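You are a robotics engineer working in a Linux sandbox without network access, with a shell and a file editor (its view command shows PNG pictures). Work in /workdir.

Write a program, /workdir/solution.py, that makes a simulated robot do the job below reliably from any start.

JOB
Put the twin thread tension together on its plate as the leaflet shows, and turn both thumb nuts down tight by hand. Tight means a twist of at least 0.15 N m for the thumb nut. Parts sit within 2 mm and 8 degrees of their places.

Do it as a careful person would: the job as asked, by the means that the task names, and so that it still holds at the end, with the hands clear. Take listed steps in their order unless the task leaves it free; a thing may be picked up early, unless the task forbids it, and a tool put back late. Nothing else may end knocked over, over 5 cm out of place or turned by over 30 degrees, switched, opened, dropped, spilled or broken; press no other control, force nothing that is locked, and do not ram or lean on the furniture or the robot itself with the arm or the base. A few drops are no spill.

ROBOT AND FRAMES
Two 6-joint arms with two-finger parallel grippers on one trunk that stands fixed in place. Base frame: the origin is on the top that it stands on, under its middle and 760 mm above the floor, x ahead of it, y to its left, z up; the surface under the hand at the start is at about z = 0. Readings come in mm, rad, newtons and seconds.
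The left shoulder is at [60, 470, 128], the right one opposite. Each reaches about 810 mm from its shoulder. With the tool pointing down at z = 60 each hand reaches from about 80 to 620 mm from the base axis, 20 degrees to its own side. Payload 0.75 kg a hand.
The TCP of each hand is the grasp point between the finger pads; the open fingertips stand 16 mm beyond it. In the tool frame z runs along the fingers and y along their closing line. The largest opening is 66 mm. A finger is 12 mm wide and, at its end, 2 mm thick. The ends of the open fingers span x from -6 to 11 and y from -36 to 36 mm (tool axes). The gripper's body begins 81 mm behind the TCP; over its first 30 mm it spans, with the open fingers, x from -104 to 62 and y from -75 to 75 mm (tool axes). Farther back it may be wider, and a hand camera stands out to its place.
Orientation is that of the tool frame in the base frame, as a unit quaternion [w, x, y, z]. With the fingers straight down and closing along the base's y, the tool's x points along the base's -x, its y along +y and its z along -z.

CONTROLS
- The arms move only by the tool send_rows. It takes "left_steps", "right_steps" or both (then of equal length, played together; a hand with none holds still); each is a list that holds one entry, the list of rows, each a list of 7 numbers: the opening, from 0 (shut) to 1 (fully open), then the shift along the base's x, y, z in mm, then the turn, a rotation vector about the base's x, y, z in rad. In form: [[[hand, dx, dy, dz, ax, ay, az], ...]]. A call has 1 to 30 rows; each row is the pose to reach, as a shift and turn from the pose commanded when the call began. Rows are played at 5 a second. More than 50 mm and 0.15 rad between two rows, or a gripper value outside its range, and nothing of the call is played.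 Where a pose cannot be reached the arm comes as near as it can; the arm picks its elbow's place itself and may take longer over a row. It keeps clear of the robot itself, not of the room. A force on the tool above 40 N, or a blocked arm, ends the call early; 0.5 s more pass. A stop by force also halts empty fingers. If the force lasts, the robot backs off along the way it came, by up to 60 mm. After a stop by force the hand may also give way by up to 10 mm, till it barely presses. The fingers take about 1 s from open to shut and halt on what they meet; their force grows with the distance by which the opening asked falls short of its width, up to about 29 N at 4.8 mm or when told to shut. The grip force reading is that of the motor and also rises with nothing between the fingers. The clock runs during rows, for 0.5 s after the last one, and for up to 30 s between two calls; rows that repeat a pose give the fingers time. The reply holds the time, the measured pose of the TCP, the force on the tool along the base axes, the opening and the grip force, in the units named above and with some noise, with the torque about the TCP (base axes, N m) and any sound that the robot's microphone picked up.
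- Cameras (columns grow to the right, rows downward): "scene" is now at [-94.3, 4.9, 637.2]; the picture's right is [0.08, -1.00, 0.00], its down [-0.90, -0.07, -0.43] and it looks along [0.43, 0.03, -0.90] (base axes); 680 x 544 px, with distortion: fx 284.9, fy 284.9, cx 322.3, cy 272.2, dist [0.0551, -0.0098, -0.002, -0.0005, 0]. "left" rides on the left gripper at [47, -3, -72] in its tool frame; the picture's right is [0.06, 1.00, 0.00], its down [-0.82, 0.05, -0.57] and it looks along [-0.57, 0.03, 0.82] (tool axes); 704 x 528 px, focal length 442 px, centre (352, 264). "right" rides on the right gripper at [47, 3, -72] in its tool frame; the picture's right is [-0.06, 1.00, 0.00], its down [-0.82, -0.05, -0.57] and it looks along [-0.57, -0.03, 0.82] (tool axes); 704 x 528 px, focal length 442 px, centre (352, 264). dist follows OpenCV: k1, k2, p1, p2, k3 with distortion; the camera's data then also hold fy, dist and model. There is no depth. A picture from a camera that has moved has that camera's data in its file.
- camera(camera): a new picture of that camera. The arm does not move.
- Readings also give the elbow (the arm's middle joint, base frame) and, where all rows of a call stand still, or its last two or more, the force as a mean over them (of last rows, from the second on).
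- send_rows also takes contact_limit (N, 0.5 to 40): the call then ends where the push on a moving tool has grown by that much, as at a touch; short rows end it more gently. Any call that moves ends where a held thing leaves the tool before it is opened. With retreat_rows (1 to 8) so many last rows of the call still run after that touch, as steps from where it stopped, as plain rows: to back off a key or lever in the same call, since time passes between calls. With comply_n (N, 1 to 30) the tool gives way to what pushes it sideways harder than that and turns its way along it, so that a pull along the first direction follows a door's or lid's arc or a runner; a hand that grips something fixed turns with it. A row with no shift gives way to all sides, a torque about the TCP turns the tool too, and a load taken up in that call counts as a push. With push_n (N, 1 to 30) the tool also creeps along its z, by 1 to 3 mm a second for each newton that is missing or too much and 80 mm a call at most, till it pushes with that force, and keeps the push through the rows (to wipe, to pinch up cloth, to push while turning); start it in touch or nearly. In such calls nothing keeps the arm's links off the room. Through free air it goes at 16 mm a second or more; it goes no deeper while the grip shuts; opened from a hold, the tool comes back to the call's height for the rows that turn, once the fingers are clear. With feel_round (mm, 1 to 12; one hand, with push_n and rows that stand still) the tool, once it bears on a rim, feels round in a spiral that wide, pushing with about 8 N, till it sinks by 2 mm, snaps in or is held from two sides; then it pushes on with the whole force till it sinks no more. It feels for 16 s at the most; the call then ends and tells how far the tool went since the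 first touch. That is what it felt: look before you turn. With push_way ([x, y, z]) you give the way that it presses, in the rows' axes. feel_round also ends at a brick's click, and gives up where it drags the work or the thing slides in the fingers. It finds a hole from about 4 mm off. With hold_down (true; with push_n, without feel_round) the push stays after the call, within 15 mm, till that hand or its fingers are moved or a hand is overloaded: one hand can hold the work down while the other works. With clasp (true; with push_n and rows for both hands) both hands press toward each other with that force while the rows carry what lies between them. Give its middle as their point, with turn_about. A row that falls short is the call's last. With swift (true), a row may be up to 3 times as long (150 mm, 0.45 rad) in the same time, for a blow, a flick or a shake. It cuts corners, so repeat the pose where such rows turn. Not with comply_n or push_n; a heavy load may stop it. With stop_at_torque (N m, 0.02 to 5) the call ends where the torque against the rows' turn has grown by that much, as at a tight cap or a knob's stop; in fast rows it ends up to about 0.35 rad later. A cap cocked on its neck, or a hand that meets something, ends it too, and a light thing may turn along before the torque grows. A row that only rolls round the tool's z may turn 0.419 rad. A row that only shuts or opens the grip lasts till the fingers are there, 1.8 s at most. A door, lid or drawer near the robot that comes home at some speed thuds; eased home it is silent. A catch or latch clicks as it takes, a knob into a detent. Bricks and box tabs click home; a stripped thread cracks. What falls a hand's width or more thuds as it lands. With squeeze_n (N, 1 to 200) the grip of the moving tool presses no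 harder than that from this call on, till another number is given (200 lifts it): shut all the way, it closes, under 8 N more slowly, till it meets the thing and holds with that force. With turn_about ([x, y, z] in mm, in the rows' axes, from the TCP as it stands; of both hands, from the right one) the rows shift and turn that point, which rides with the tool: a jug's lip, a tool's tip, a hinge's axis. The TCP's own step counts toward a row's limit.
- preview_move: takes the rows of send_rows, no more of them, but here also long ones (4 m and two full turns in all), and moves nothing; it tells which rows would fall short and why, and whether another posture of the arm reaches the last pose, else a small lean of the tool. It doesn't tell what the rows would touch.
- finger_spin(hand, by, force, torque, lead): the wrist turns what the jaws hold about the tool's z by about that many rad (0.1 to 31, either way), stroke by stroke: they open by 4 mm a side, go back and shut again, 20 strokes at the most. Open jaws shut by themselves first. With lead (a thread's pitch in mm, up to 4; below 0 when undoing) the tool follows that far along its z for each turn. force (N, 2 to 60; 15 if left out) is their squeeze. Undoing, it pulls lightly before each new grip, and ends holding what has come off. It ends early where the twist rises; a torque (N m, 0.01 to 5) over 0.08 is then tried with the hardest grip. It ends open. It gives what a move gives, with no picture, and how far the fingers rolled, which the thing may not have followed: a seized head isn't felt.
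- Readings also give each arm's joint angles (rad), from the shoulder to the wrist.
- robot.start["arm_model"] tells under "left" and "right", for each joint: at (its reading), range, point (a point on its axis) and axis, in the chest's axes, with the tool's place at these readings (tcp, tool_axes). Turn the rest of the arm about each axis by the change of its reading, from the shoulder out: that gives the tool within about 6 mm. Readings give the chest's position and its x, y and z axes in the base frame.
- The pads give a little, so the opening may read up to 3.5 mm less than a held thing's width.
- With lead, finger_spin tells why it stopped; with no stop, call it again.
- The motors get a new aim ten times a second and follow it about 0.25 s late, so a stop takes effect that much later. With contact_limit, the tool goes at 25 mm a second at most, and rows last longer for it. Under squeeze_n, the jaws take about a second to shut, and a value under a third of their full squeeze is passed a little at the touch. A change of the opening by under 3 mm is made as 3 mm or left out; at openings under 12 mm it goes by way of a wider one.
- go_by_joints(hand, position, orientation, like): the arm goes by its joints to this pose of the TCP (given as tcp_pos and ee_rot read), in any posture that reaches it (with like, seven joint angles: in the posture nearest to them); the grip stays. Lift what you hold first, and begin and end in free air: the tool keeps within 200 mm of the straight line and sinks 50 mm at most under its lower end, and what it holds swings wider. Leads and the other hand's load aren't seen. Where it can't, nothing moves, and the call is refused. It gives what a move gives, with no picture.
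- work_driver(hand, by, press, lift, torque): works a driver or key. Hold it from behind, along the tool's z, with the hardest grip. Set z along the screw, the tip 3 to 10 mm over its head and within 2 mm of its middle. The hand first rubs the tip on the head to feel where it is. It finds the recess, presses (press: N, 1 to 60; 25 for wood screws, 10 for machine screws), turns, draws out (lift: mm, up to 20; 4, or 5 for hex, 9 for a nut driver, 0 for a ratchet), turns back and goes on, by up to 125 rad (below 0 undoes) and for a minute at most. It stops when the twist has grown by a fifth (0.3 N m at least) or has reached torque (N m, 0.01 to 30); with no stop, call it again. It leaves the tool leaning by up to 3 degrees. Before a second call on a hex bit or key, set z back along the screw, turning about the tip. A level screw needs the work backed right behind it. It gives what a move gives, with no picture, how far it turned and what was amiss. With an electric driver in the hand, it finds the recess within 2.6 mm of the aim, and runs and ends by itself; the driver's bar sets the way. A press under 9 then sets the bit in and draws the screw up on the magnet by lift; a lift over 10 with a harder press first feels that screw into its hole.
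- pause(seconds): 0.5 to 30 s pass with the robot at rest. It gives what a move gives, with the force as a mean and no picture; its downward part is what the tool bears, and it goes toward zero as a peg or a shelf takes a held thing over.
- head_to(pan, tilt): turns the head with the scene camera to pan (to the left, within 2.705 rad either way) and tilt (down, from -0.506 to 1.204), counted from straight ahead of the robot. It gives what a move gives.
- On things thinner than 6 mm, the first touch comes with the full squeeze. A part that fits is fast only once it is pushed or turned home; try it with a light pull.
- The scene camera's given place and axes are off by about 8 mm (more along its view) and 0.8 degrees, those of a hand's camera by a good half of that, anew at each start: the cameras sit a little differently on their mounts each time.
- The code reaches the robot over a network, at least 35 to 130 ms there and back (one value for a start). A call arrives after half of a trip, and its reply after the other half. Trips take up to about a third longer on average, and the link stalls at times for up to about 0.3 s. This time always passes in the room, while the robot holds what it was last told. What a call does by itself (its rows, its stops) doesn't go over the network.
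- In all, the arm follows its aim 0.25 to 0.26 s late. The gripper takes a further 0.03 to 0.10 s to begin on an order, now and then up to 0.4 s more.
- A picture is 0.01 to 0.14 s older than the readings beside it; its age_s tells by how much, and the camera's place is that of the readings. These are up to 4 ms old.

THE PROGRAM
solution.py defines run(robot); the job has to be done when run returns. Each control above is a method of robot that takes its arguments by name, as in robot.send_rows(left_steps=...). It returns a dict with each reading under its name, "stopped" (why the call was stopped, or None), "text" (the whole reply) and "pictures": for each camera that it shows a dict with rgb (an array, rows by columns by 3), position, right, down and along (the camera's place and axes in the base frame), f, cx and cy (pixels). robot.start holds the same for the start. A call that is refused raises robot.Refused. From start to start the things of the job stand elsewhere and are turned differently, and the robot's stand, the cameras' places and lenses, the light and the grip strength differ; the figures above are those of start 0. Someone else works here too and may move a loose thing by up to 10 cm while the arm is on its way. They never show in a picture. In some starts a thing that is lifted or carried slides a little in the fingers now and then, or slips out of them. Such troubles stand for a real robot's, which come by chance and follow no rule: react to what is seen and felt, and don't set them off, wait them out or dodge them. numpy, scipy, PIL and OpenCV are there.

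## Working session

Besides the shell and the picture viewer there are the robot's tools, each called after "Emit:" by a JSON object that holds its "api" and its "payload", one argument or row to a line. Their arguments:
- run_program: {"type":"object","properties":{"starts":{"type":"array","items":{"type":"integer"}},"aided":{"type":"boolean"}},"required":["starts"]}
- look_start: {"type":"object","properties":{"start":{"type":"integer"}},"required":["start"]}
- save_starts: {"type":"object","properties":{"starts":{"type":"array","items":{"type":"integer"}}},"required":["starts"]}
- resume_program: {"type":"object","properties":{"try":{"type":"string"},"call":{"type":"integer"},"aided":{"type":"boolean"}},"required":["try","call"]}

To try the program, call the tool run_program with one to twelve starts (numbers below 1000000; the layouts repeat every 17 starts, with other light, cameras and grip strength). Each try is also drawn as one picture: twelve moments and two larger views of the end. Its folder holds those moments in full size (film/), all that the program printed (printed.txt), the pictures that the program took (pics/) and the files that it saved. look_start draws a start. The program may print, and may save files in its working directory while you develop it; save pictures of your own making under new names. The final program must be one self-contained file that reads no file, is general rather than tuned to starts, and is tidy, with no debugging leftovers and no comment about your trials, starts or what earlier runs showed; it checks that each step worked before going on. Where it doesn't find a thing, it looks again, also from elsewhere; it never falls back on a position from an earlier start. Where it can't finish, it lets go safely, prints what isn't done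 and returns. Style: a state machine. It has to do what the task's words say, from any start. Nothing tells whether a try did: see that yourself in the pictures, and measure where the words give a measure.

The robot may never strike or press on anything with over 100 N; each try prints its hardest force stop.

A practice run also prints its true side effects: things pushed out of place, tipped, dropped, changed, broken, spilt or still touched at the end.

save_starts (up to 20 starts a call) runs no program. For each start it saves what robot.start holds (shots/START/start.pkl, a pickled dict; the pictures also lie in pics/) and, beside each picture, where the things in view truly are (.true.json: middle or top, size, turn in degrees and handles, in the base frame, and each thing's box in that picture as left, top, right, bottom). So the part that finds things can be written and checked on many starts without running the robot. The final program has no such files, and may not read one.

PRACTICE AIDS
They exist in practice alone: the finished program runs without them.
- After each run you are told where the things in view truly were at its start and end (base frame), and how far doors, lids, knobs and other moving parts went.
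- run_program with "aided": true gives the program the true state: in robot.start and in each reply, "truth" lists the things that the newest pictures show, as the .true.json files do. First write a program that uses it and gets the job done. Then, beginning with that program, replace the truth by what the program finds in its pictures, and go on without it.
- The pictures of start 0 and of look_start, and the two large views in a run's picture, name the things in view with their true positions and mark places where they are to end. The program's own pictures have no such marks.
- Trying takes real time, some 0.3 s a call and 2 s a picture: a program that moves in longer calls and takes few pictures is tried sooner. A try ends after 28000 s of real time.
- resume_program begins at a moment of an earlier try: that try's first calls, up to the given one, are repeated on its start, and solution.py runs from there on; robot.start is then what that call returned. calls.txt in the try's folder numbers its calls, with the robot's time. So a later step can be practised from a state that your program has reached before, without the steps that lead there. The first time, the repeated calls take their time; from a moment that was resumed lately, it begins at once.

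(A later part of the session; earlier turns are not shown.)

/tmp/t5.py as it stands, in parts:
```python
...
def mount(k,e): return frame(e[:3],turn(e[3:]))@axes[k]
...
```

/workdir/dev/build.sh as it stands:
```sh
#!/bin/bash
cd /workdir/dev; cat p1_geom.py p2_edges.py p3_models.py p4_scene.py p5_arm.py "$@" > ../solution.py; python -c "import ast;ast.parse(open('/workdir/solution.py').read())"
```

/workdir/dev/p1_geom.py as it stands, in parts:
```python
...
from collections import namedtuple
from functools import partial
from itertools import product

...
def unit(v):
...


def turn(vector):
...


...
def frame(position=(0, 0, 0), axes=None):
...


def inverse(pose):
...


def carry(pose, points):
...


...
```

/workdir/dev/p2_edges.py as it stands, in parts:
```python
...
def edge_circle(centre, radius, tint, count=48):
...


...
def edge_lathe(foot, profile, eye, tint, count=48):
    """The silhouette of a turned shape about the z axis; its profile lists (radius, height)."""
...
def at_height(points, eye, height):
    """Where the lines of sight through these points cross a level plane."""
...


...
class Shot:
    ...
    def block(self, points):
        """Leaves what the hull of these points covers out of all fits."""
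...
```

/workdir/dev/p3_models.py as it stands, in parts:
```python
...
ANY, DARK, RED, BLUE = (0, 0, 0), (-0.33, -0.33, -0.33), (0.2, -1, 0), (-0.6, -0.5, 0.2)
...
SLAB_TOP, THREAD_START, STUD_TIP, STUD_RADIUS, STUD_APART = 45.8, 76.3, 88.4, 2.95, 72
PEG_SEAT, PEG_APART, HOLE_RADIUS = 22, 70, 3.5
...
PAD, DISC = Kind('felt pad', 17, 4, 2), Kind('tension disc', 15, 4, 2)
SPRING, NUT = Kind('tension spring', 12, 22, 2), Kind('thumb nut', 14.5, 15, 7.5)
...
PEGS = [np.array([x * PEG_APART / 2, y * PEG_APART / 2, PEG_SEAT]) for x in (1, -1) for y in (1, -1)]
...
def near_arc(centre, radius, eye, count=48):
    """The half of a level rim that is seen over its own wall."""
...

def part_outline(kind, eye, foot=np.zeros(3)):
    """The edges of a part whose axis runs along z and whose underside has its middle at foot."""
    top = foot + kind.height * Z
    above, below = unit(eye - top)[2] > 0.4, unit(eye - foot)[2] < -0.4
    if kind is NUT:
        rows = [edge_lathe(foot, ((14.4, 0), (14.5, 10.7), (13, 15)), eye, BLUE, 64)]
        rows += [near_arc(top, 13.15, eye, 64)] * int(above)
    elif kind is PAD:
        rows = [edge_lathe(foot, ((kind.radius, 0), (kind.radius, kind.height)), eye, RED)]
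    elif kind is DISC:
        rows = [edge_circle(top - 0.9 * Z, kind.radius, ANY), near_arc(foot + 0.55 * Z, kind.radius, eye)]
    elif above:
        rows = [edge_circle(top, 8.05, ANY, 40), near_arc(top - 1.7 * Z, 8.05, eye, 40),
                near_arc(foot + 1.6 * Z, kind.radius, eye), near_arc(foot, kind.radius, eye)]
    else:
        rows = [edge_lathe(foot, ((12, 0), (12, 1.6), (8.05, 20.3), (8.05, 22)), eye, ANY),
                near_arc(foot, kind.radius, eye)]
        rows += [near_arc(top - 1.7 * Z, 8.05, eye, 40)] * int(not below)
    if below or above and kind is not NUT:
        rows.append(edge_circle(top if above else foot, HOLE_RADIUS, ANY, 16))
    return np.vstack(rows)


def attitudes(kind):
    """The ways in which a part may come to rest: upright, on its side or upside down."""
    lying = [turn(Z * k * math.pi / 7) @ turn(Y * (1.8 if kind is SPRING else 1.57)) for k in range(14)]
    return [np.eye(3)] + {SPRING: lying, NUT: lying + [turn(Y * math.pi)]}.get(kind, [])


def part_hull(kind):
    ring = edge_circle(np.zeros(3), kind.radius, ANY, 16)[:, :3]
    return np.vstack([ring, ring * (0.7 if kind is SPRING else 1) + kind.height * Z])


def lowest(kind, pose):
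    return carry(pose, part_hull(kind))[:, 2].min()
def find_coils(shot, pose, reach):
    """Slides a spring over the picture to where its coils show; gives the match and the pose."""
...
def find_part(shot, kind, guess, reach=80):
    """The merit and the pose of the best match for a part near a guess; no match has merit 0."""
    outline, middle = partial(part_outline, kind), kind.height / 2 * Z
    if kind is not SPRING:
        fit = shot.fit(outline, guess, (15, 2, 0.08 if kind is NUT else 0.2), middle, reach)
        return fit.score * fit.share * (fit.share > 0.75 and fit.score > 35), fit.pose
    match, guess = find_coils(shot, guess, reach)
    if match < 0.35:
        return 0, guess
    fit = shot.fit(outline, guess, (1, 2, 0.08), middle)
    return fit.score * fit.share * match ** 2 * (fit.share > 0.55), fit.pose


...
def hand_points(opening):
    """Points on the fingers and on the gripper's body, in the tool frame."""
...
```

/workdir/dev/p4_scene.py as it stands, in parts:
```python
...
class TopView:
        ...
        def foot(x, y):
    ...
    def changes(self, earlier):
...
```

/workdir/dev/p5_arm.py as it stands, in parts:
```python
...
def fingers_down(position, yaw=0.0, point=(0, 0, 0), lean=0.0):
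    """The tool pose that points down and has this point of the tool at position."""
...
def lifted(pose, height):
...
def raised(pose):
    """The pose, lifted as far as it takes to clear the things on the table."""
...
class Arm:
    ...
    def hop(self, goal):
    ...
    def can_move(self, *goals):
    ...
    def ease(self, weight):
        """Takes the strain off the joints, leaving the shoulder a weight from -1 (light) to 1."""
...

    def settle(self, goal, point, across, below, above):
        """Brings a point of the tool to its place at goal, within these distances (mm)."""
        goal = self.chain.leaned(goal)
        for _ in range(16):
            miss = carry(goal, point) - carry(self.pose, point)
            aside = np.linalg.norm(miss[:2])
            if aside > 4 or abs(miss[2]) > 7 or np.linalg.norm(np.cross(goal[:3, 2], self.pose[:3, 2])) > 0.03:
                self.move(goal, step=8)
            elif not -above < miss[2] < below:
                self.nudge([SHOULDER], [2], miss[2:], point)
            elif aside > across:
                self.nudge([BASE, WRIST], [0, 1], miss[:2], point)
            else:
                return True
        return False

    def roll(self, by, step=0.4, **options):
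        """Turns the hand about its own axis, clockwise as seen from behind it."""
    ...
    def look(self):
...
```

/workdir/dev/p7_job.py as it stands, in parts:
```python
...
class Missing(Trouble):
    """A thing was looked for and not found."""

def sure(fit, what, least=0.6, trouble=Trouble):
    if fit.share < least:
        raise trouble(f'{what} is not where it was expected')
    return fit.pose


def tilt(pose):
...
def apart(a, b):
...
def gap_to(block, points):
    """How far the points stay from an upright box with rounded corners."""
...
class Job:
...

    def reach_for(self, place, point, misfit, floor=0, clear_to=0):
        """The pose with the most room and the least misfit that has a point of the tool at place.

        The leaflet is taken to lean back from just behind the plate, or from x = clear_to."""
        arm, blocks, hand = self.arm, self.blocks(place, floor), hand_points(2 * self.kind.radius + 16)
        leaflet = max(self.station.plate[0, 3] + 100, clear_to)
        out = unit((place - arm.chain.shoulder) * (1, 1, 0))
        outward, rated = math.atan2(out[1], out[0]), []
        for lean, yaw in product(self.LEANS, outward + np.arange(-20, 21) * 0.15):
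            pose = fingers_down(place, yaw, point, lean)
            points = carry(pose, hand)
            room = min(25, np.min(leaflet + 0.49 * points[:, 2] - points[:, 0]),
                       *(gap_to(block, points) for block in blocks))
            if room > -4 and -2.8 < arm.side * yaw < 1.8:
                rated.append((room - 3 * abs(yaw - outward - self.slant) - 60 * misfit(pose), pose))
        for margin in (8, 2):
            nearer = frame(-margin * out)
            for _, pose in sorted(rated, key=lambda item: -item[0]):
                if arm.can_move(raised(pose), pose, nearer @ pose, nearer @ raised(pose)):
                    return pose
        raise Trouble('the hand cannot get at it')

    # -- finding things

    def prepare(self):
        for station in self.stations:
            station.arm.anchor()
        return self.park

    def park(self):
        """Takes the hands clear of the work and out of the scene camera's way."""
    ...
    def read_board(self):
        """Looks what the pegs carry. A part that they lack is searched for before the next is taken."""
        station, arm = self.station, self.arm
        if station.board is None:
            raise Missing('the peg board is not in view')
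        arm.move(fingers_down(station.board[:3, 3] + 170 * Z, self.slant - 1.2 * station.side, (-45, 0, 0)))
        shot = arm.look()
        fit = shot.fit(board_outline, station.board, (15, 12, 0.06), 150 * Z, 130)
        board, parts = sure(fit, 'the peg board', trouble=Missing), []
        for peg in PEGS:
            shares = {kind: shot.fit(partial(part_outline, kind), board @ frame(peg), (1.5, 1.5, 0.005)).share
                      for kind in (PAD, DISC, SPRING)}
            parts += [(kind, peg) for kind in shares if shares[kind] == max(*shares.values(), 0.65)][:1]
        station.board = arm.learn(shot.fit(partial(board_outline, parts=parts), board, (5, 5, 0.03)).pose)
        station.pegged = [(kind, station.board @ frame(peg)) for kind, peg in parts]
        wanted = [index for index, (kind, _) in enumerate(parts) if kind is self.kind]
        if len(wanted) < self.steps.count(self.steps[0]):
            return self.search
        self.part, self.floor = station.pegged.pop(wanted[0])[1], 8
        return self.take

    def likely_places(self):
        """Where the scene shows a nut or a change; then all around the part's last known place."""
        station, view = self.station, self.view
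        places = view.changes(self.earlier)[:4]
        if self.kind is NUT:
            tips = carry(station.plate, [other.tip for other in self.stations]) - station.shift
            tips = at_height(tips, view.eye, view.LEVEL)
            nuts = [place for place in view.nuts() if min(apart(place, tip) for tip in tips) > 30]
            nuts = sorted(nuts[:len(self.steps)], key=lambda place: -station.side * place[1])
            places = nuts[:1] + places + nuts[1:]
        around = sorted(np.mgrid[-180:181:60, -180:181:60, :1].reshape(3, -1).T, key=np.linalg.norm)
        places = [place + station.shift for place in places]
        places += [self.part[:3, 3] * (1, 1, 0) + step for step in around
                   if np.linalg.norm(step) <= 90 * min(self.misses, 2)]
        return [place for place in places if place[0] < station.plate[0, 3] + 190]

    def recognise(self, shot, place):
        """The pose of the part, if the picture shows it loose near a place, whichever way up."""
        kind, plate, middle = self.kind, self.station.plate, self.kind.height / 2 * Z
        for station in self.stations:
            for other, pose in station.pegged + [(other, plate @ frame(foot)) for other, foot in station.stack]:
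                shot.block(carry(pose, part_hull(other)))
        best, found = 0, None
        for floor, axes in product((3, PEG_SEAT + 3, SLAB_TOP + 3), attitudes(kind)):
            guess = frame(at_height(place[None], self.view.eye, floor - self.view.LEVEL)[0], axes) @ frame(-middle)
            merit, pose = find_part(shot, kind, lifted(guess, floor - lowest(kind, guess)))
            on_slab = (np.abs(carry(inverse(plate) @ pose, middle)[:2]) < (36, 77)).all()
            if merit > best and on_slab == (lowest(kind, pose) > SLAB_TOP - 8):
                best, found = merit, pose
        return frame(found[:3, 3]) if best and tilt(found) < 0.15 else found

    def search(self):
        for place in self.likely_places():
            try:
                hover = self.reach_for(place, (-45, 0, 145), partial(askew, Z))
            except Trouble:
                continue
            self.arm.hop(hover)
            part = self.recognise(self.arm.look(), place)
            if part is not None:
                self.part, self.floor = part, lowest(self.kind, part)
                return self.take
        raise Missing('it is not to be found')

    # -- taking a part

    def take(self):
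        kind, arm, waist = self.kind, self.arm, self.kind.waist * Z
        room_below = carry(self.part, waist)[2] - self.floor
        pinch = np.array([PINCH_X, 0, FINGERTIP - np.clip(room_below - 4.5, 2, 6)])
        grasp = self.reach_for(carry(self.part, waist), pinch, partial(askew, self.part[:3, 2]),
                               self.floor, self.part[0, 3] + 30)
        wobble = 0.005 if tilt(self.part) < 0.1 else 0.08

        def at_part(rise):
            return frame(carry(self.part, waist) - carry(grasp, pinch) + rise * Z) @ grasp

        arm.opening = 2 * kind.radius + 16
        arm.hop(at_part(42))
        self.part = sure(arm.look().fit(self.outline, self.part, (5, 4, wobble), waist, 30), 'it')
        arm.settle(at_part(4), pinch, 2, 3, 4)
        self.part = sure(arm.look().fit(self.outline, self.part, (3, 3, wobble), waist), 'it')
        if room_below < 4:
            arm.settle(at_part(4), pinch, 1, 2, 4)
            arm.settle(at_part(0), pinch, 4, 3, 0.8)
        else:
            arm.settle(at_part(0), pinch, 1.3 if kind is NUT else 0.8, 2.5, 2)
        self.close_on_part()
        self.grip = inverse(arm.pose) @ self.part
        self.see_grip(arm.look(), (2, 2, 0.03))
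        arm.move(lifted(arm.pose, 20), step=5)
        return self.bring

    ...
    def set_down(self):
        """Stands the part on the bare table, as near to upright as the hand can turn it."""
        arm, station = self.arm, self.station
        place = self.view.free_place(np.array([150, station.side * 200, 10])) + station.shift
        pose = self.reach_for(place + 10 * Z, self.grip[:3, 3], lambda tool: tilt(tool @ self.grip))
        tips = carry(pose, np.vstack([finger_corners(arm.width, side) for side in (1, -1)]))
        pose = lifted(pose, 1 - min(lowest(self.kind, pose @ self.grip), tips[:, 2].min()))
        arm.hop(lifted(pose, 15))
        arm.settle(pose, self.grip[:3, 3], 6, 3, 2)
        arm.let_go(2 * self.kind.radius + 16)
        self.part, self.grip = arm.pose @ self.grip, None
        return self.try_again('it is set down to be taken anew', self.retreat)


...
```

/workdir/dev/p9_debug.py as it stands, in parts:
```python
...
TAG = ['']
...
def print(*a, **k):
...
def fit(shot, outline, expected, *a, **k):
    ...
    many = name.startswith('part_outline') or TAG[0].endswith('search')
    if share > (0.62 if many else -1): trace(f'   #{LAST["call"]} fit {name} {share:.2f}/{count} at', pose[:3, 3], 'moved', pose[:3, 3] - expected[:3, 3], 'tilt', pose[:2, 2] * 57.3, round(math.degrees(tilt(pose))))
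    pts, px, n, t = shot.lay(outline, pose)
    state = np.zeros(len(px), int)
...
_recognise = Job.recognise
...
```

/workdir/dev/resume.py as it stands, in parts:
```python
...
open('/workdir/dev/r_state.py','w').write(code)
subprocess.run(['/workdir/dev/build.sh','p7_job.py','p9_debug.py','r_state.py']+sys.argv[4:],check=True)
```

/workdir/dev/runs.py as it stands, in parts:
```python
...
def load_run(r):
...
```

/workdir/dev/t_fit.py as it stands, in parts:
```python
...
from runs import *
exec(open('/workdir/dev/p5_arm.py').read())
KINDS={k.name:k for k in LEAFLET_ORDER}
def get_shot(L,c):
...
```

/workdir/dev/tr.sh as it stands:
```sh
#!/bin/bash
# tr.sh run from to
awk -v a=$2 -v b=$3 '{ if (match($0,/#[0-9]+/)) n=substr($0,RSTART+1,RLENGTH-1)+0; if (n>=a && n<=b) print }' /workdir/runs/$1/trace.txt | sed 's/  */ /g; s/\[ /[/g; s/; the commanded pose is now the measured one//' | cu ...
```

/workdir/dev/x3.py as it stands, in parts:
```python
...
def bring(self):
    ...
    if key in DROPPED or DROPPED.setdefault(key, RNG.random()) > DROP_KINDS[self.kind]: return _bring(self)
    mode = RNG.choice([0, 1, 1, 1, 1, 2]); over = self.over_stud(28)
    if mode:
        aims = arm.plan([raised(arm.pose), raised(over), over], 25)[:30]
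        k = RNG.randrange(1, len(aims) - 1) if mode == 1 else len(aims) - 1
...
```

View /tmp/a.png

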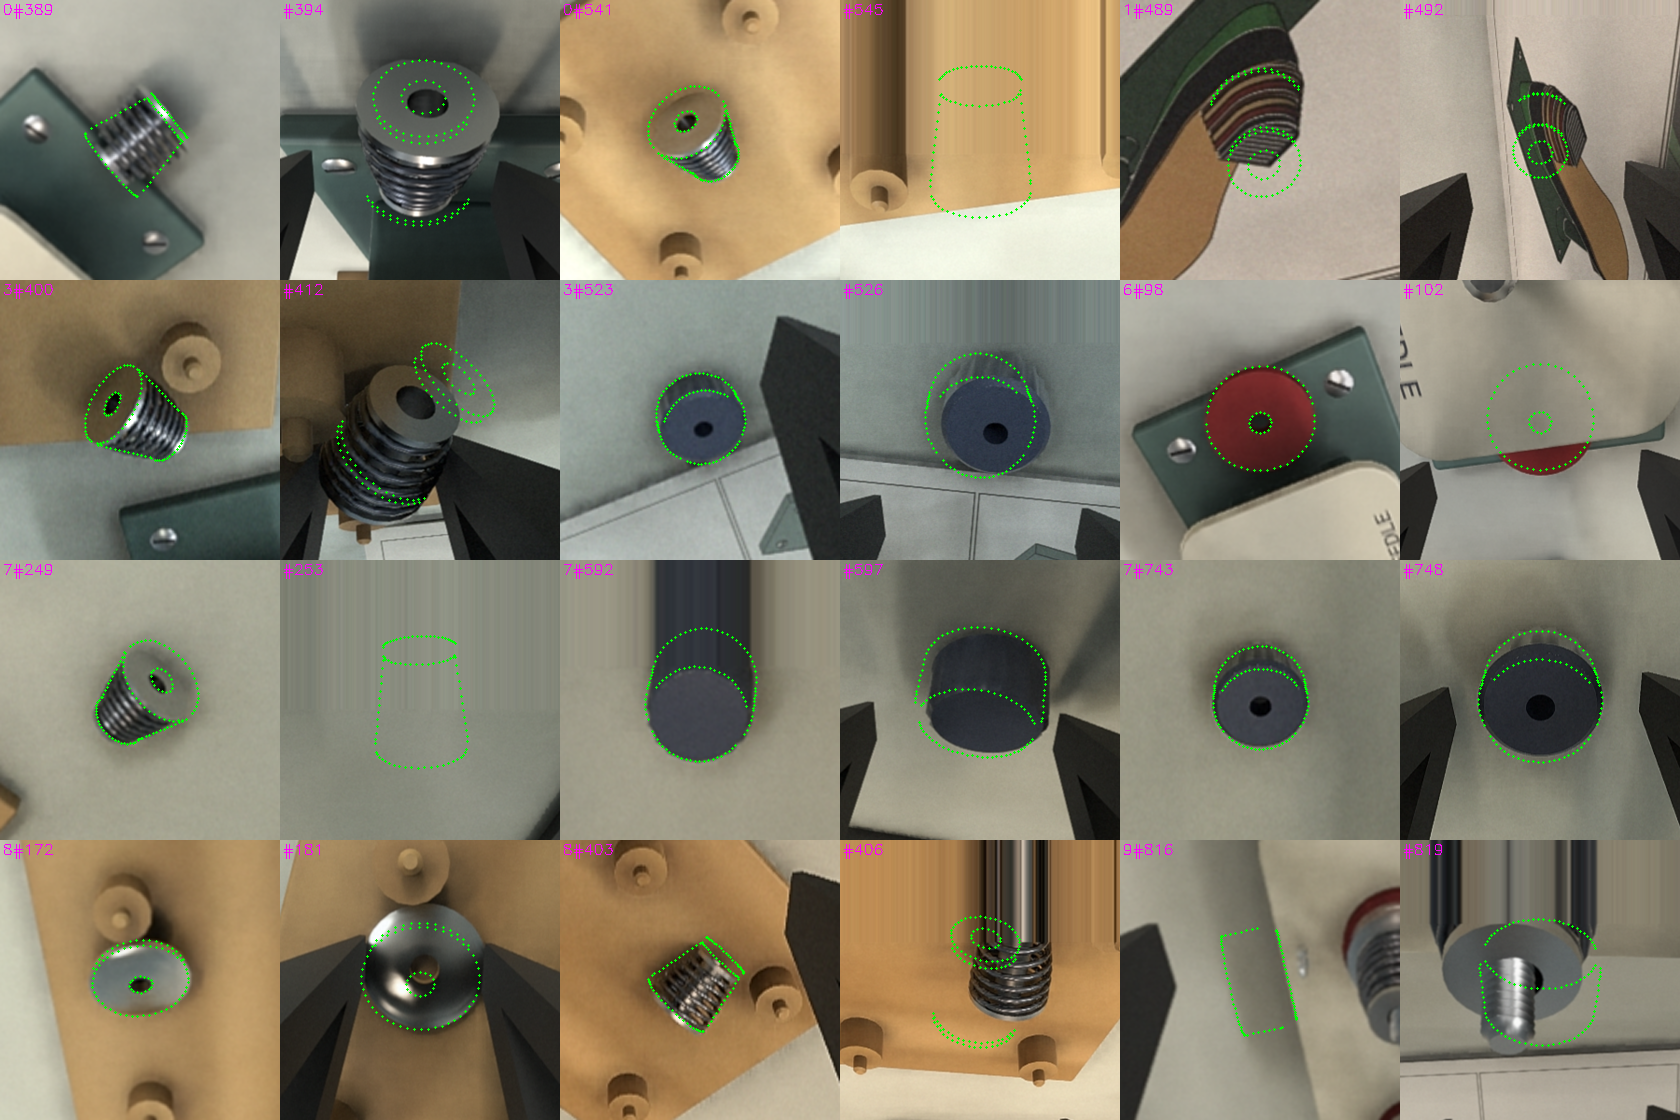

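```bash
cd /workdir/dev && cat > t_peg.py <<'E'
import sys; sys.path.insert(0,'/workdir/dev')
from t_fit import *
R={}
for r in sorted(glob.glob('/workdir/runs/020_*')+glob.glob('/workdir/runs/021_*')):
    L=load_run(r.split('/')[-1]); calls=sorted({f['call'] for f in L['fits'] if f['tag'].endswith('read_board')}); known={}
    for c in calls:
        F=[f for f in L['fits'] if f['call']==c and f['name'].startswith('part_outline')]
        if len(F)!=12: continue
        st=[s for s in L['states'] if s['name']=='read_board' and s['call']<c][-1]
        if st['rest']['troubles'] or '021' in r and st['left']<9: continue
        n=4-(10-st['left'])//2; S=np.array([f['share'] for f in F]).reshape(4,3); order=np.argsort(-S.max(1)); shot,eye=get_shot(L,c)
        for rank,p in enumerate(order):
            real=S[p].argmax() if rank<n else 3
            pose=eye@F[3*p+2]['expected']; m=find_coils(shot,pose,6)[0]
            R.setdefault(real,[]).append([*S[p],m,*[f['count'] for f in F[3*p:3*p+3]]])
for k in sorted(R):
    a=np.array(R[k]); print(['pad','disc','spring','empty'][k],len(a)); print(np.percentile(a,[0,2,50,98,100],axis=0))
E
python t_peg.py; cd ..; grep -E "part_outline" runs/021_start5/trace.txt | tail -4 | sed 's/  */ /g'; grep -E "#47[01] fit part_outline" runs/021_start1/trace.txt | sed 's/  */ /g';  dev/tr.sh 021_start6 84 92 170 | grep -v "fit "; dev/tr.sh 021_start1 376 390 170 | grep -v "fit "
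```

```text
pad 40
[[ 0.92  0.33  0.18  0.05 51.   17.   11.  ]
 [ 0.92  0.33  0.2   0.06 51.78 19.34 12.56]
 [ 0.97  0.42  0.32  0.09 56.5  25.   21.5 ]
 [ 1.    0.49  0.44  0.12 60.   29.   29.  ]
 [ 1.    0.5   0.45  0.12 60.   29.   29.  ]]
disc 152
[[ 0.17  0.67  0.38 -0.02  9.   42.   18.  ]
 [ 0.27  0.77  0.39 -0.01 11.   45.   19.02]
 [ 0.39  0.87  0.51  0.15 19.   57.   34.  ]
 [ 0.55  1.    0.61  0.22 23.   63.   41.  ]
 [ 0.61  1.    0.62  0.23 25.   67.   42.  ]]
spring 112
[[ 0.2   0.38  0.86  0.31  9.   19.   45.  ]
 [ 0.2   0.39  0.89  0.32  9.   20.   48.  ]
 [ 0.33  0.53  0.96  0.44 14.   25.   70.5 ]
 [ 0.48  0.65  1.    0.55 19.   32.   79.78]
 [ 0.53  0.68  1.    0.57 20.   33.   82.  ]]
empty 144
[[ 0.06  0.17  0.21  0.04  4.    6.   15.  ]
 [ 0.12  0.23  0.24  0.06  5.    8.86 15.  ]
 [ 0.31  0.38  0.36  0.12 11.   18.   21.  ]
 [ 0.44  0.5   0.48  0.16 17.   23.   25.14]
 [ 0.48  0.55  0.63  0.16 17.   24.   26.  ]]
 #451 fit part_outline thumb nut 1.00/91 at [ 90.66 -341.21 -0.82] moved [ 1.78 2.2 -3.82] tilt [-0.51 -0.89] 1
 #451 fit part_outline thumb nut 0.83/68 at [ 90.39 -342.18 12.25] moved [ 1.5 1.22 -5.75] tilt [0.25 1.82] 178
 #473 fit part_outline thumb nut 1.00/87 at [ 185.26 -226.86 -1.14] moved [-4.72 1.29 -4.14] tilt [-0.81 -1.34] 2
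 #473 fit part_outline thumb nut 0.82/68 at [ 184.95 -227.75 11.77] moved [-5.03 0.41 -6.23] tilt [1.11 1.41] 178
 #471 fit part_outline tension spring 0.71/19 at [ 115.31 -273.94 22.45] moved [-1.71 -2.49 -0.53] tilt [0.09 0.61] 1
 #84 r move n=13 daim [-46 127 136 88 -445 -705] dq [-45 126 129 79 -448 -700] lead [-2 -2 -1 5 1 -8] at [217.5 -45.7 62.8] F [0.5 2.2 5. ] w 50.6 err [1.27 0.42 0.23]
 #86 !! stopped in row 6 (right hand): the force on the tool passed its limit at 57 N (the readings are from after the stop)
 #86 r move n=6 daim [-2 58 44 8 -102 -14] dq [-3 -9 26 10 -40 -23] lead [0 0 0 0 0 0] at [217.7 -45.8 60.9] F [-3.2 -6. -1.2] w 50.6 err [0.84 0.7 33.92]
#86 right felt pad: the right arm was stopped: stopped in row 6 (right hand): the force on the tool passed its limit at 57 N (the readings are from after the stop)
== #86 right felt pad retreat t=138.6
 #87 r ease n=1 daim [0 -21 -9 0 0 0] dq [1 0 -11 -5 9 1] lead [-1 -21 2 5 -8 -1] at [218.7 -43.9 64. ] F [-1.8 -1.4 -5.7] w 50.6 err 
 #88 r set_f n=1 daim [0 0 0 0 0 0] dq [0 0 -2 1 -1 -1] lead [-1 -21 4 3 -7 0] at [218.8 -43.2 64.7] F [-0.7 1.3 -3.3] w 60.6 err 
 #89 r move n=7 daim [0 -101 -143 -17 214 24] dq [-1 -90 -139 -17 203 20] lead [0 -32 -1 3 4 4] at [221.7 -39.5 141.8] F [0.1 0.8 -6.4] w 60.6 err [2.94 3.7 9.83]
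 #90 go_by_joints 
== #90 right felt pad park t=144.0
 #91 r move n=21 daim [-630 -793 569 -72 460 934] dq [-625 -777 567 -72 457 934] lead [-5 -18 2 1 2 -2] at [219.8 -370.6 200.4] F [5.8 4.4 2.4] w 65.7 err [-0.22 -0.6 0.4
== #91 right felt pad survey t=149.0
 #376 l nudge n=2 daim [0 4 0 0 0 0] dq [0 0 0 0 0 0] lead [-1 22 2 0 -4 -1] at [137.5 279. 15.4] F [-4. 5.7 25.6] w 39.8 err 
 #377 l nudge n=2 daim [0 2 0 0 0 0] dq [0 0 0 0 0 0] lead [-1 24 2 0 -4 -1] at [137.5 279. 15.4] F [-3.6 4.9 25.9] w 39.8 err 
 #378 l nudge n=2 daim [0 0 0 0 0 0] dq [0 0 0 0 0 0] lead [-1 24 2 0 -4 -1] at [137.5 279. 15.4] F [-4.3 5.6 27.1] w 39.8 err 
 #379 l nudge n=2 daim [0 0 0 0 0 0] dq [0 0 0 0 0 0] lead [-1 24 2 0 -4 -1] at [137.5 279. 15.4] F [-3.5 6. 27. ] w 39.8 err 
 #380 l nudge n=2 daim [0 0 0 0 0 0] dq [0 0 0 0 0 0] lead [-1 24 2 0 -4 -1] at [137.5 279. 15.4] F [-4.2 6.1 28. ] w 39.8 err 
 #381 l nudge n=2 daim [0 0 0 0 0 0] dq [0 0 0 0 0 0] lead [-1 24 2 0 -4 -1] at [137.5 279. 15.4] F [-3.9 5.7 27.9] w 39.8 err 
 #382 l nudge n=2 daim [0 0 0 0 0 0] dq [0 0 0 0 0 0] lead [-1 24 2 0 -4 -1] at [137.5 279. 15.4] F [-3.7 6. 28.5] w 39.8 err 
 #383 l nudge n=2 daim [0 0 0 0 0 0] dq [0 0 0 0 0 0] lead [-1 24 2 0 -4 -1] at [137.5 279. 15.4] F [-4.8 5.5 28.2] w 39.8 err 
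 #384 l nudge n=2 daim [0 0 0 0 0 0] dq [0 0 0 0 0 0] lead [-1 24 2 0 -4 -1] at [137.5 279. 15.4] F [-4.3 5.5 28.1] w 39.8 err 
 #385 l nudge n=2 daim [0 0 0 0 0 0] dq [0 0 0 0 0 0] lead [-1 24 2 0 -4 -1] at [137.5 279. 15.4] F [-3.8 4.8 28.4] w 39.8 err 
 #386 l nudge n=2 daim [0 0 0 0 0 0] dq [0 0 0 0 0 0] lead [-1 24 2 0 -4 -1] at [137.5 279. 15.4] F [-4. 4.7 28.4] w 39.8 err 
 #387 l nudge n=2 daim [0 0 0 0 0 0] dq [0 0 0 0 0 0] lead [-1 24 2 0 -4 -1] at [137.5 279. 15.4] F [-2.3 5.5 27.2] w 39.8 err 
 #388 l nudge n=2 daim [0 0 0 0 0 0] dq [0 0 0 0 0 0] lead [-1 24 2 0 -4 -1] at [137.5 279. 15.4] F [-3. 4.6 28.3] w 39.8 err 
 #389 !! stopped in row 1 (left hand): the force on the tool passed its limit at 40 N (the readings are from after the stop)
 #389 l set_f n=1 daim [0 0 0 0 0 0] dq [3 2 -2 19 4 -6] lead [0 0 0 0 0 0] at [134.4 277.9 15.4] F [-7. -0.4 7.7] w 35.2 err 
#389 left tension spring: the left arm was stopped: stopped in row 1 (left hand): the force on the tool passed its limit at 40 N (the readings are from after the stop)
== #389 left tension spring retreat t=634.5
 #390 l ease n=1 daim [0 -8 -6 0 0 0] dq [-5 -3 1 -16 -1 1] lead [5 -5 -7 16 2 -1] at [137.3 278.9 15.8] F [-2.5 2.3 -0.1] w 22.0 err 
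```

```bash
cd /workdir/dev && python - <<'E'
def sub(s,a,b,n=1):
    assert s.count(a)>=1,a
    return s.replace(a,b)
s=open('p3_models.py').read()
a=s.index('def part_outline'); b=s.index('def part_hull')
s=s[:a]+'''def part_outline(kind, eye, foot=np.zeros(3)):
    """The edges of a part whose axis runs along z and whose underside has its middle at foot."""
    top = foot + kind.height * Z
    above, below = unit(eye - top)[2] > 0.4, unit(eye - foot)[2] < -0.4
    if kind is NUT:
        rows = [edge_lathe(foot, ((14.4, 0), (14.5, 10.7), (13, 15)), eye, BLUE, 64)]
        if above:
            rows.append(near_arc(top, 13.15, eye, 64))
        if below:
            rows += [near_arc(foot, 14.4, eye, 64), edge_circle(foot, 3.2, ANY, 32)]
        return np.vstack(rows)
    if kind is PAD:
        rows = [edge_lathe(foot, ((kind.radius, 0), (kind.radius, kind.height)), eye, RED)]
    elif kind is DISC:
        rows = [edge_circle(top - 0.9 * Z, kind.radius, ANY), near_arc(foot + 0.55 * Z, kind.radius, eye)]
    elif above:
        rows = [edge_circle(top, 8.05, ANY, 40), near_arc(top - 1.7 * Z, 8.05, eye, 40),
                near_arc(foot + 1.6 * Z, kind.radius, eye), near_arc(foot, kind.radius, eye)]
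    else:
        rows = [edge_lathe(foot, ((12, 0), (12, 1.6), (8.05, 20.3), (8.05, 22)), eye, ANY),
                near_arc(foot, kind.radius, eye)]
        if not below:
            rows.append(near_arc(top - 1.7 * Z, 8.05, eye, 40))
    if above or below:
        rows.append(edge_circle(top if above else foot, HOLE_RADIUS, ANY, 16))
    return np.vstack(rows)


def attitudes(kind):
    """The ways in which a part may come to rest: upright, aslant, on its side or upside down."""
    tilts = [(0, 1), (0.4, 5)] + {SPRING: [(1.8, 14)], NUT: [(1.57, 12), (math.pi, 1)]}.get(kind, [])
    return [turn(Z * 2 * math.pi * k / count) @ turn(Y * angle) for angle, count in tilts for k in range(count)]


'''+s[b:]
s=sub(s,"(15, 2, 0.08 if kind is NUT else 0.2)","(15, 2, 0.08)")
open('p3_models.py','w').write(s)

s=open('p5_arm.py').read()
s=sub(s,"def settle(self, goal, point, across, below, above):","def settle(self, goal, point, across, below, above, tries=16):")
s=sub(s,"for _ in range(16):","for _ in range(tries):")
s=sub(s,'''            else:
                return True
        return False
''','''            else:
                return
''')
open('p5_arm.py','w').write(s)

s=open('p7_job.py').read()
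s=sub(s,'''def sure(fit''','''class Unreachable(Trouble):
    """No pose of the hand gets at a place."""


def sure(fit''')
a=s.index('    def reach_for'); b=s.index('    # -- finding things')
s=s[:a]+'''    def reach_for(self, place, point, misfit, aside=0, floor=0, clear_to=0):
        """The pose with the most room and the least misfit that has a point of the tool at place.

        The camera's line of sight needs room as well. Leaflets are taken to lean back from just
        behind the plate, or from x = clear_to."""
        arm, blocks = self.arm, self.blocks(place, floor)
        sight = np.linspace(arm.mount[:3, 3], point, 20)[:-3]
        hand = np.vstack([hand_points(2 * self.kind.radius + 16), sight])
        leaflet = max(self.station.plate[0, 3] + 75, clear_to)
        out = unit((place - arm.chain.shoulder) * (1, 1, 0))
        outward, rated = math.atan2(out[1], out[0]), []
        for lean, yaw in product(self.LEANS, outward + np.arange(-20, 21) * 0.15):
            pose = fingers_down(place, yaw, point, lean)
            points = carry(pose, hand)
            room = min(25, np.min((leaflet + 0.49 * points[:, 2] - points[:, 0])[:-len(sight)]),
                       *(gap_to(block, points) for block in blocks))
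            if room > -1 and -2.8 < arm.side * yaw < 1.8:
                rated.append((room - 3 * abs(yaw - outward - aside - self.slant) - 60 * misfit(pose), pose))
        for margin in (8, 2):
            nearer = frame(-margin * out)
            for _, pose in sorted(rated, key=lambda item: -item[0]):
                if arm.can_move(raised(pose), pose, nearer @ pose, nearer @ raised(pose)):
                    return pose
        raise Unreachable('the hand cannot get at it')

'''+s[b:]
s=sub(s,'''            shares = {kind: shot.fit(partial(part_outline, kind), board @ frame(peg), (1.5, 1.5, 0.005)).share
                      for kind in (PAD, DISC, SPRING)}
            parts += [(kind, peg) for kind in shares if shares[kind] == max(*shares.values(), 0.65)][:1]
''','''            fits = {kind: shot.fit(partial(part_outline, kind), board @ frame(peg), (1.5, 1.5, 0.005))
                    for kind in (PAD, DISC, SPRING)}
            shares = {kind: fit.share for kind, fit in fits.items() if fit.share > 0.6 and fit.score > 35}
            if shares:
                parts.append((max(shares, key=shares.get), peg))
''')
a=s.index('    def likely_places'); b=s.index('    # -- taking a part')
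s=s[:a]+'''    def likely_places(self):
        """Where the scene shows a change or a nut; then all around the part's last known place."""
        station, view = self.station, self.view

        def in_front(places):
            return [place for place in places if place[0] < station.plate[0, 3] + 160 and abs(place[1]) < 450]

        places = in_front(view.changes(self.earlier))[:4]
        if self.kind is NUT:
            tips = carry(station.plate, [other.tip for other in self.stations]) - station.shift
            tips = at_height(tips, view.eye, view.LEVEL)
            nuts = [place for place in view.nuts() if min(apart(place, tip) for tip in tips) > 30]
            places += sorted(nuts[:len(self.steps)], key=lambda place: -station.side * place[1])
        around = sorted(np.mgrid[-180:181:60, -180:181:60, :1].reshape(3, -1).T, key=np.linalg.norm)
        around = [step for step in around if np.linalg.norm(step) <= 90 * min(self.misses, 2)]
        return [place + station.shift for place in places] + in_front(self.part[:3, 3] * (1, 1, 0) + around)

    def look_down_on(self, place, aside):
        """A picture from above a place, with the parts on the studs and pegs left out."""
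        self.arm.hop(self.reach_for(place, (-45, 0, 145), partial(askew, Z), aside))
        shot = self.arm.look()
        for station in self.stations:
            stack = [(kind, self.station.plate @ frame(foot)) for kind, foot in station.stack]
            for kind, pose in stack + station.pegged:
                shot.block(carry(pose, part_hull(kind)))
        return shot

    def can_rest(self, pose):
        """Whether a loose part can lie at this pose: on the plate's top, on a peg or lower down."""
        station, middle = self.station, carry(pose, self.kind.height / 2 * Z)
        x, y, _ = np.abs(carry(inverse(station.plate), middle))
        if lowest(self.kind, pose) > SLAB_TOP - 10:
            return x < 42 and y < 83 and math.hypot(x, y - STUD_APART / 2) > 12
        if lowest(self.kind, pose) > PEG_SEAT - 7:
            return station.board is not None and min(apart(peg, middle) for peg in carry(station.board, PEGS)) < 12
        return x > 28 or y > 69

    def recognise(self, place):
        """The part's pose, if two views agree that it lies near a place, whichever way up."""
        kind, middle = self.kind, self.kind.height / 2 * Z
        shot, matches = self.look_down_on(place, 1.2 * self.station.side), []
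        for floor, axes in product((3, PEG_SEAT + 2, SLAB_TOP + 2), attitudes(kind)):
            guess = frame(at_height(place[None], self.view.eye, floor - self.view.LEVEL)[0], axes) @ frame(-middle)
            merit, pose = find_part(shot, kind, lifted(guess, floor - lowest(kind, guess)))
            if merit and self.can_rest(pose):
                matches.append((merit, pose))
        if not matches:
            return None
        matches.sort(key=lambda match: -match[0])
        shot, best, found = self.look_down_on(carry(matches[0][1], middle), 0), 0, None
        for merit, first in matches[:12]:
            again, pose = find_part(shot, kind, first)
            change = np.sum((carry(pose - first, middle) / 18) ** 2 + ((pose - first)[:3, 2] / 0.3) ** 2)
            merit *= again * math.exp(-change)
            if merit > best and change < 3 and self.can_rest(pose):
                best, found = merit, pose
        return frame(found[:3, 3]) if best and tilt(found) < 0.15 else found

    def search(self):
        for place in self.likely_places():
            with suppress(Unreachable):
                part = self.recognise(place)
                if part is not None:
                    self.part, self.floor = part, lowest(self.kind, part)
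                    return self.take
        raise Missing('it is not to be found')

'''+s[b:]
s=sub(s,'''                               self.floor, self.part[0, 3] + 30)
        wobble = 0.005 if tilt(self.part) < 0.1 else 0.08

        def at_part(rise):
            return frame(carry(self.part, waist) - carry(grasp, pinch) + rise * Z) @ grasp
''','''                               floor=self.floor, clear_to=self.part[0, 3] + 30)
        wobble = 0.06 if self.troubles else 0.005

        def at_part(short):
            return frame(carry(self.part, waist) - carry(grasp, pinch + short * Z) , ) @ grasp
'''.replace(" , )",")").replace("pinch + short * Z","pinch + short * Z"))
s=sub(s,"self.part, (5, 4, wobble), waist, 30), 'it')","self.part, (5, 4, wobble), waist, 40), 'it')")
s=sub(s,'''            arm.settle(at_part(0), pinch, 4, 3, 0.8)
''','''            arm.settle(at_part(0), pinch, 4, 3, 0.8, tries=4)
            arm.ease(0.5)
''')
s=sub(s,"arm.settle(pose, self.grip[:3, 3], 6, 3, 2)","arm.settle(pose, self.grip[:3, 3], 6, 3, 2, tries=3)")
open('p7_job.py','w').write(s)
s=open('p1_geom.py').read()
s=sub(s,"from functools import partial\n","from contextlib import suppress\nfrom functools import partial\n")
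open('p1_geom.py','w').write(s)
s=open('p9_debug.py').read()
s=sub(s,'''def recognise(self, shot, place):
    p = _recognise(self, shot, place);''','''def recognise(self, place):
    p = _recognise(self, place);''')
s=sub(s,"    if share > (0.62 if many else -1): trace","    if share > (0.62 if many else -1) and not TAG[0].endswith('search'): trace")
open('p9_debug.py','w').write(s)
s=open('x3.py').read()
s=sub(s,"25)[:30]","25)[:25]")
s=sub(s,"RNG.choice([0, 1, 1, 1, 1, 2])","RNG.choice([0, 0, 1, 1, 1, 2])")
open('x3.py','w').write(s)
E
grep -n "def at_part" -A2 p7_job.py; cd ..; ev(){ grep -E "REACH|RECOGNISE|TRUTH|^#|!!" runs/$1/trace.txt | awk -v a=$2 -v b=$3 '{ if (match($0,/#[0-9]+/)) n=substr($0,RSTART+1,RLENGTH-1)+0; if (n>=a && n<=b) print }' | sed 's/  */ /g; s/\[ /[/g; s/array//g' | cut -c1-150; }; ev 021_start8 255 345; python - <<'E'
import sys; sys.path.insert(0,'/workdir/dev')
from runs import *
L=load_run('021_start8'); print([(s['call'],[t['centre'] for t in s['truth'] if t['name']=='leaflet'][:1]) for s in L['scenes']][6:14])
E
```

```text
296:        def at_part(short):
297-            return frame(carry(self.part, waist) - carry(grasp, pinch + short * Z)) @ grasp
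298-
#258 left tension spring: it is not on the stud
TRUTH [([304.0, 48.0, 10.0], -124.0, 104)]
 #268 REACH [299.11 206.06 0. ] yaw -0.53 lean 0.00
 #270 RECOGNISE near [299.11 206.06 0. ] None
 #271 REACH [313.11 50.06 0. ] yaw -0.73 lean 0.00
 #273 RECOGNISE near [313.11 50.06 0. ] (([300.92, 56.32, 14.11]), ([0.95, 0. , -0.3 ]))
 #274 REACH [302.83 56.33 13.51] yaw 0.01 lean 0.20
 #299 REACH [133.11 198.06 10. ] yaw -1.01 lean -0.70
#303 left tension spring: it is set down to be taken anew
TRUTH [([138.0, 179.0, 10.0], 176.0, 104)]
 #313 REACH [299.11 206.06 0. ] yaw -0.83 lean 0.00
 #315 RECOGNISE near [299.11 206.06 0. ] None
 #316 REACH [147.11 178.06 0. ] yaw -1.28 lean 0.00
 #318 RECOGNISE near [147.11 178.06 0. ] (([140.33, 192.35, 13.86]), ([0.47, -0.82, -0.33]))
 #319 REACH [141.28 190.71 13.21] yaw -0.99 lean 0.55
 #329 REACH [135.11 244.06 10. ] yaw -1.40 lean -0.70
#333 left tension spring: it is set down to be taken anew
TRUTH [([133.0, 256.0, 11.0], -109.0, 0)]
 #343 REACH [299.11 206.06 0. ] yaw -1.13 lean 0.00
 #345 RECOGNISE near [299.11 206.06 0. ] None
[(205, [[475.0, -107.0, 133.0]]), (237, [[475.0, -107.0, 133.0]]), (265, [[475.0, -107.0, 133.0]]), (310, [[484.0, -107.0, 133.0]]), (340, [[484.0, -107.0, 133.0]]), (377, [[484.0, -107.0, 133.0]]), (398, [[484.0, -107.0, 133.0]]), (413, [[484.0, -107.0, 133.0]])]
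```

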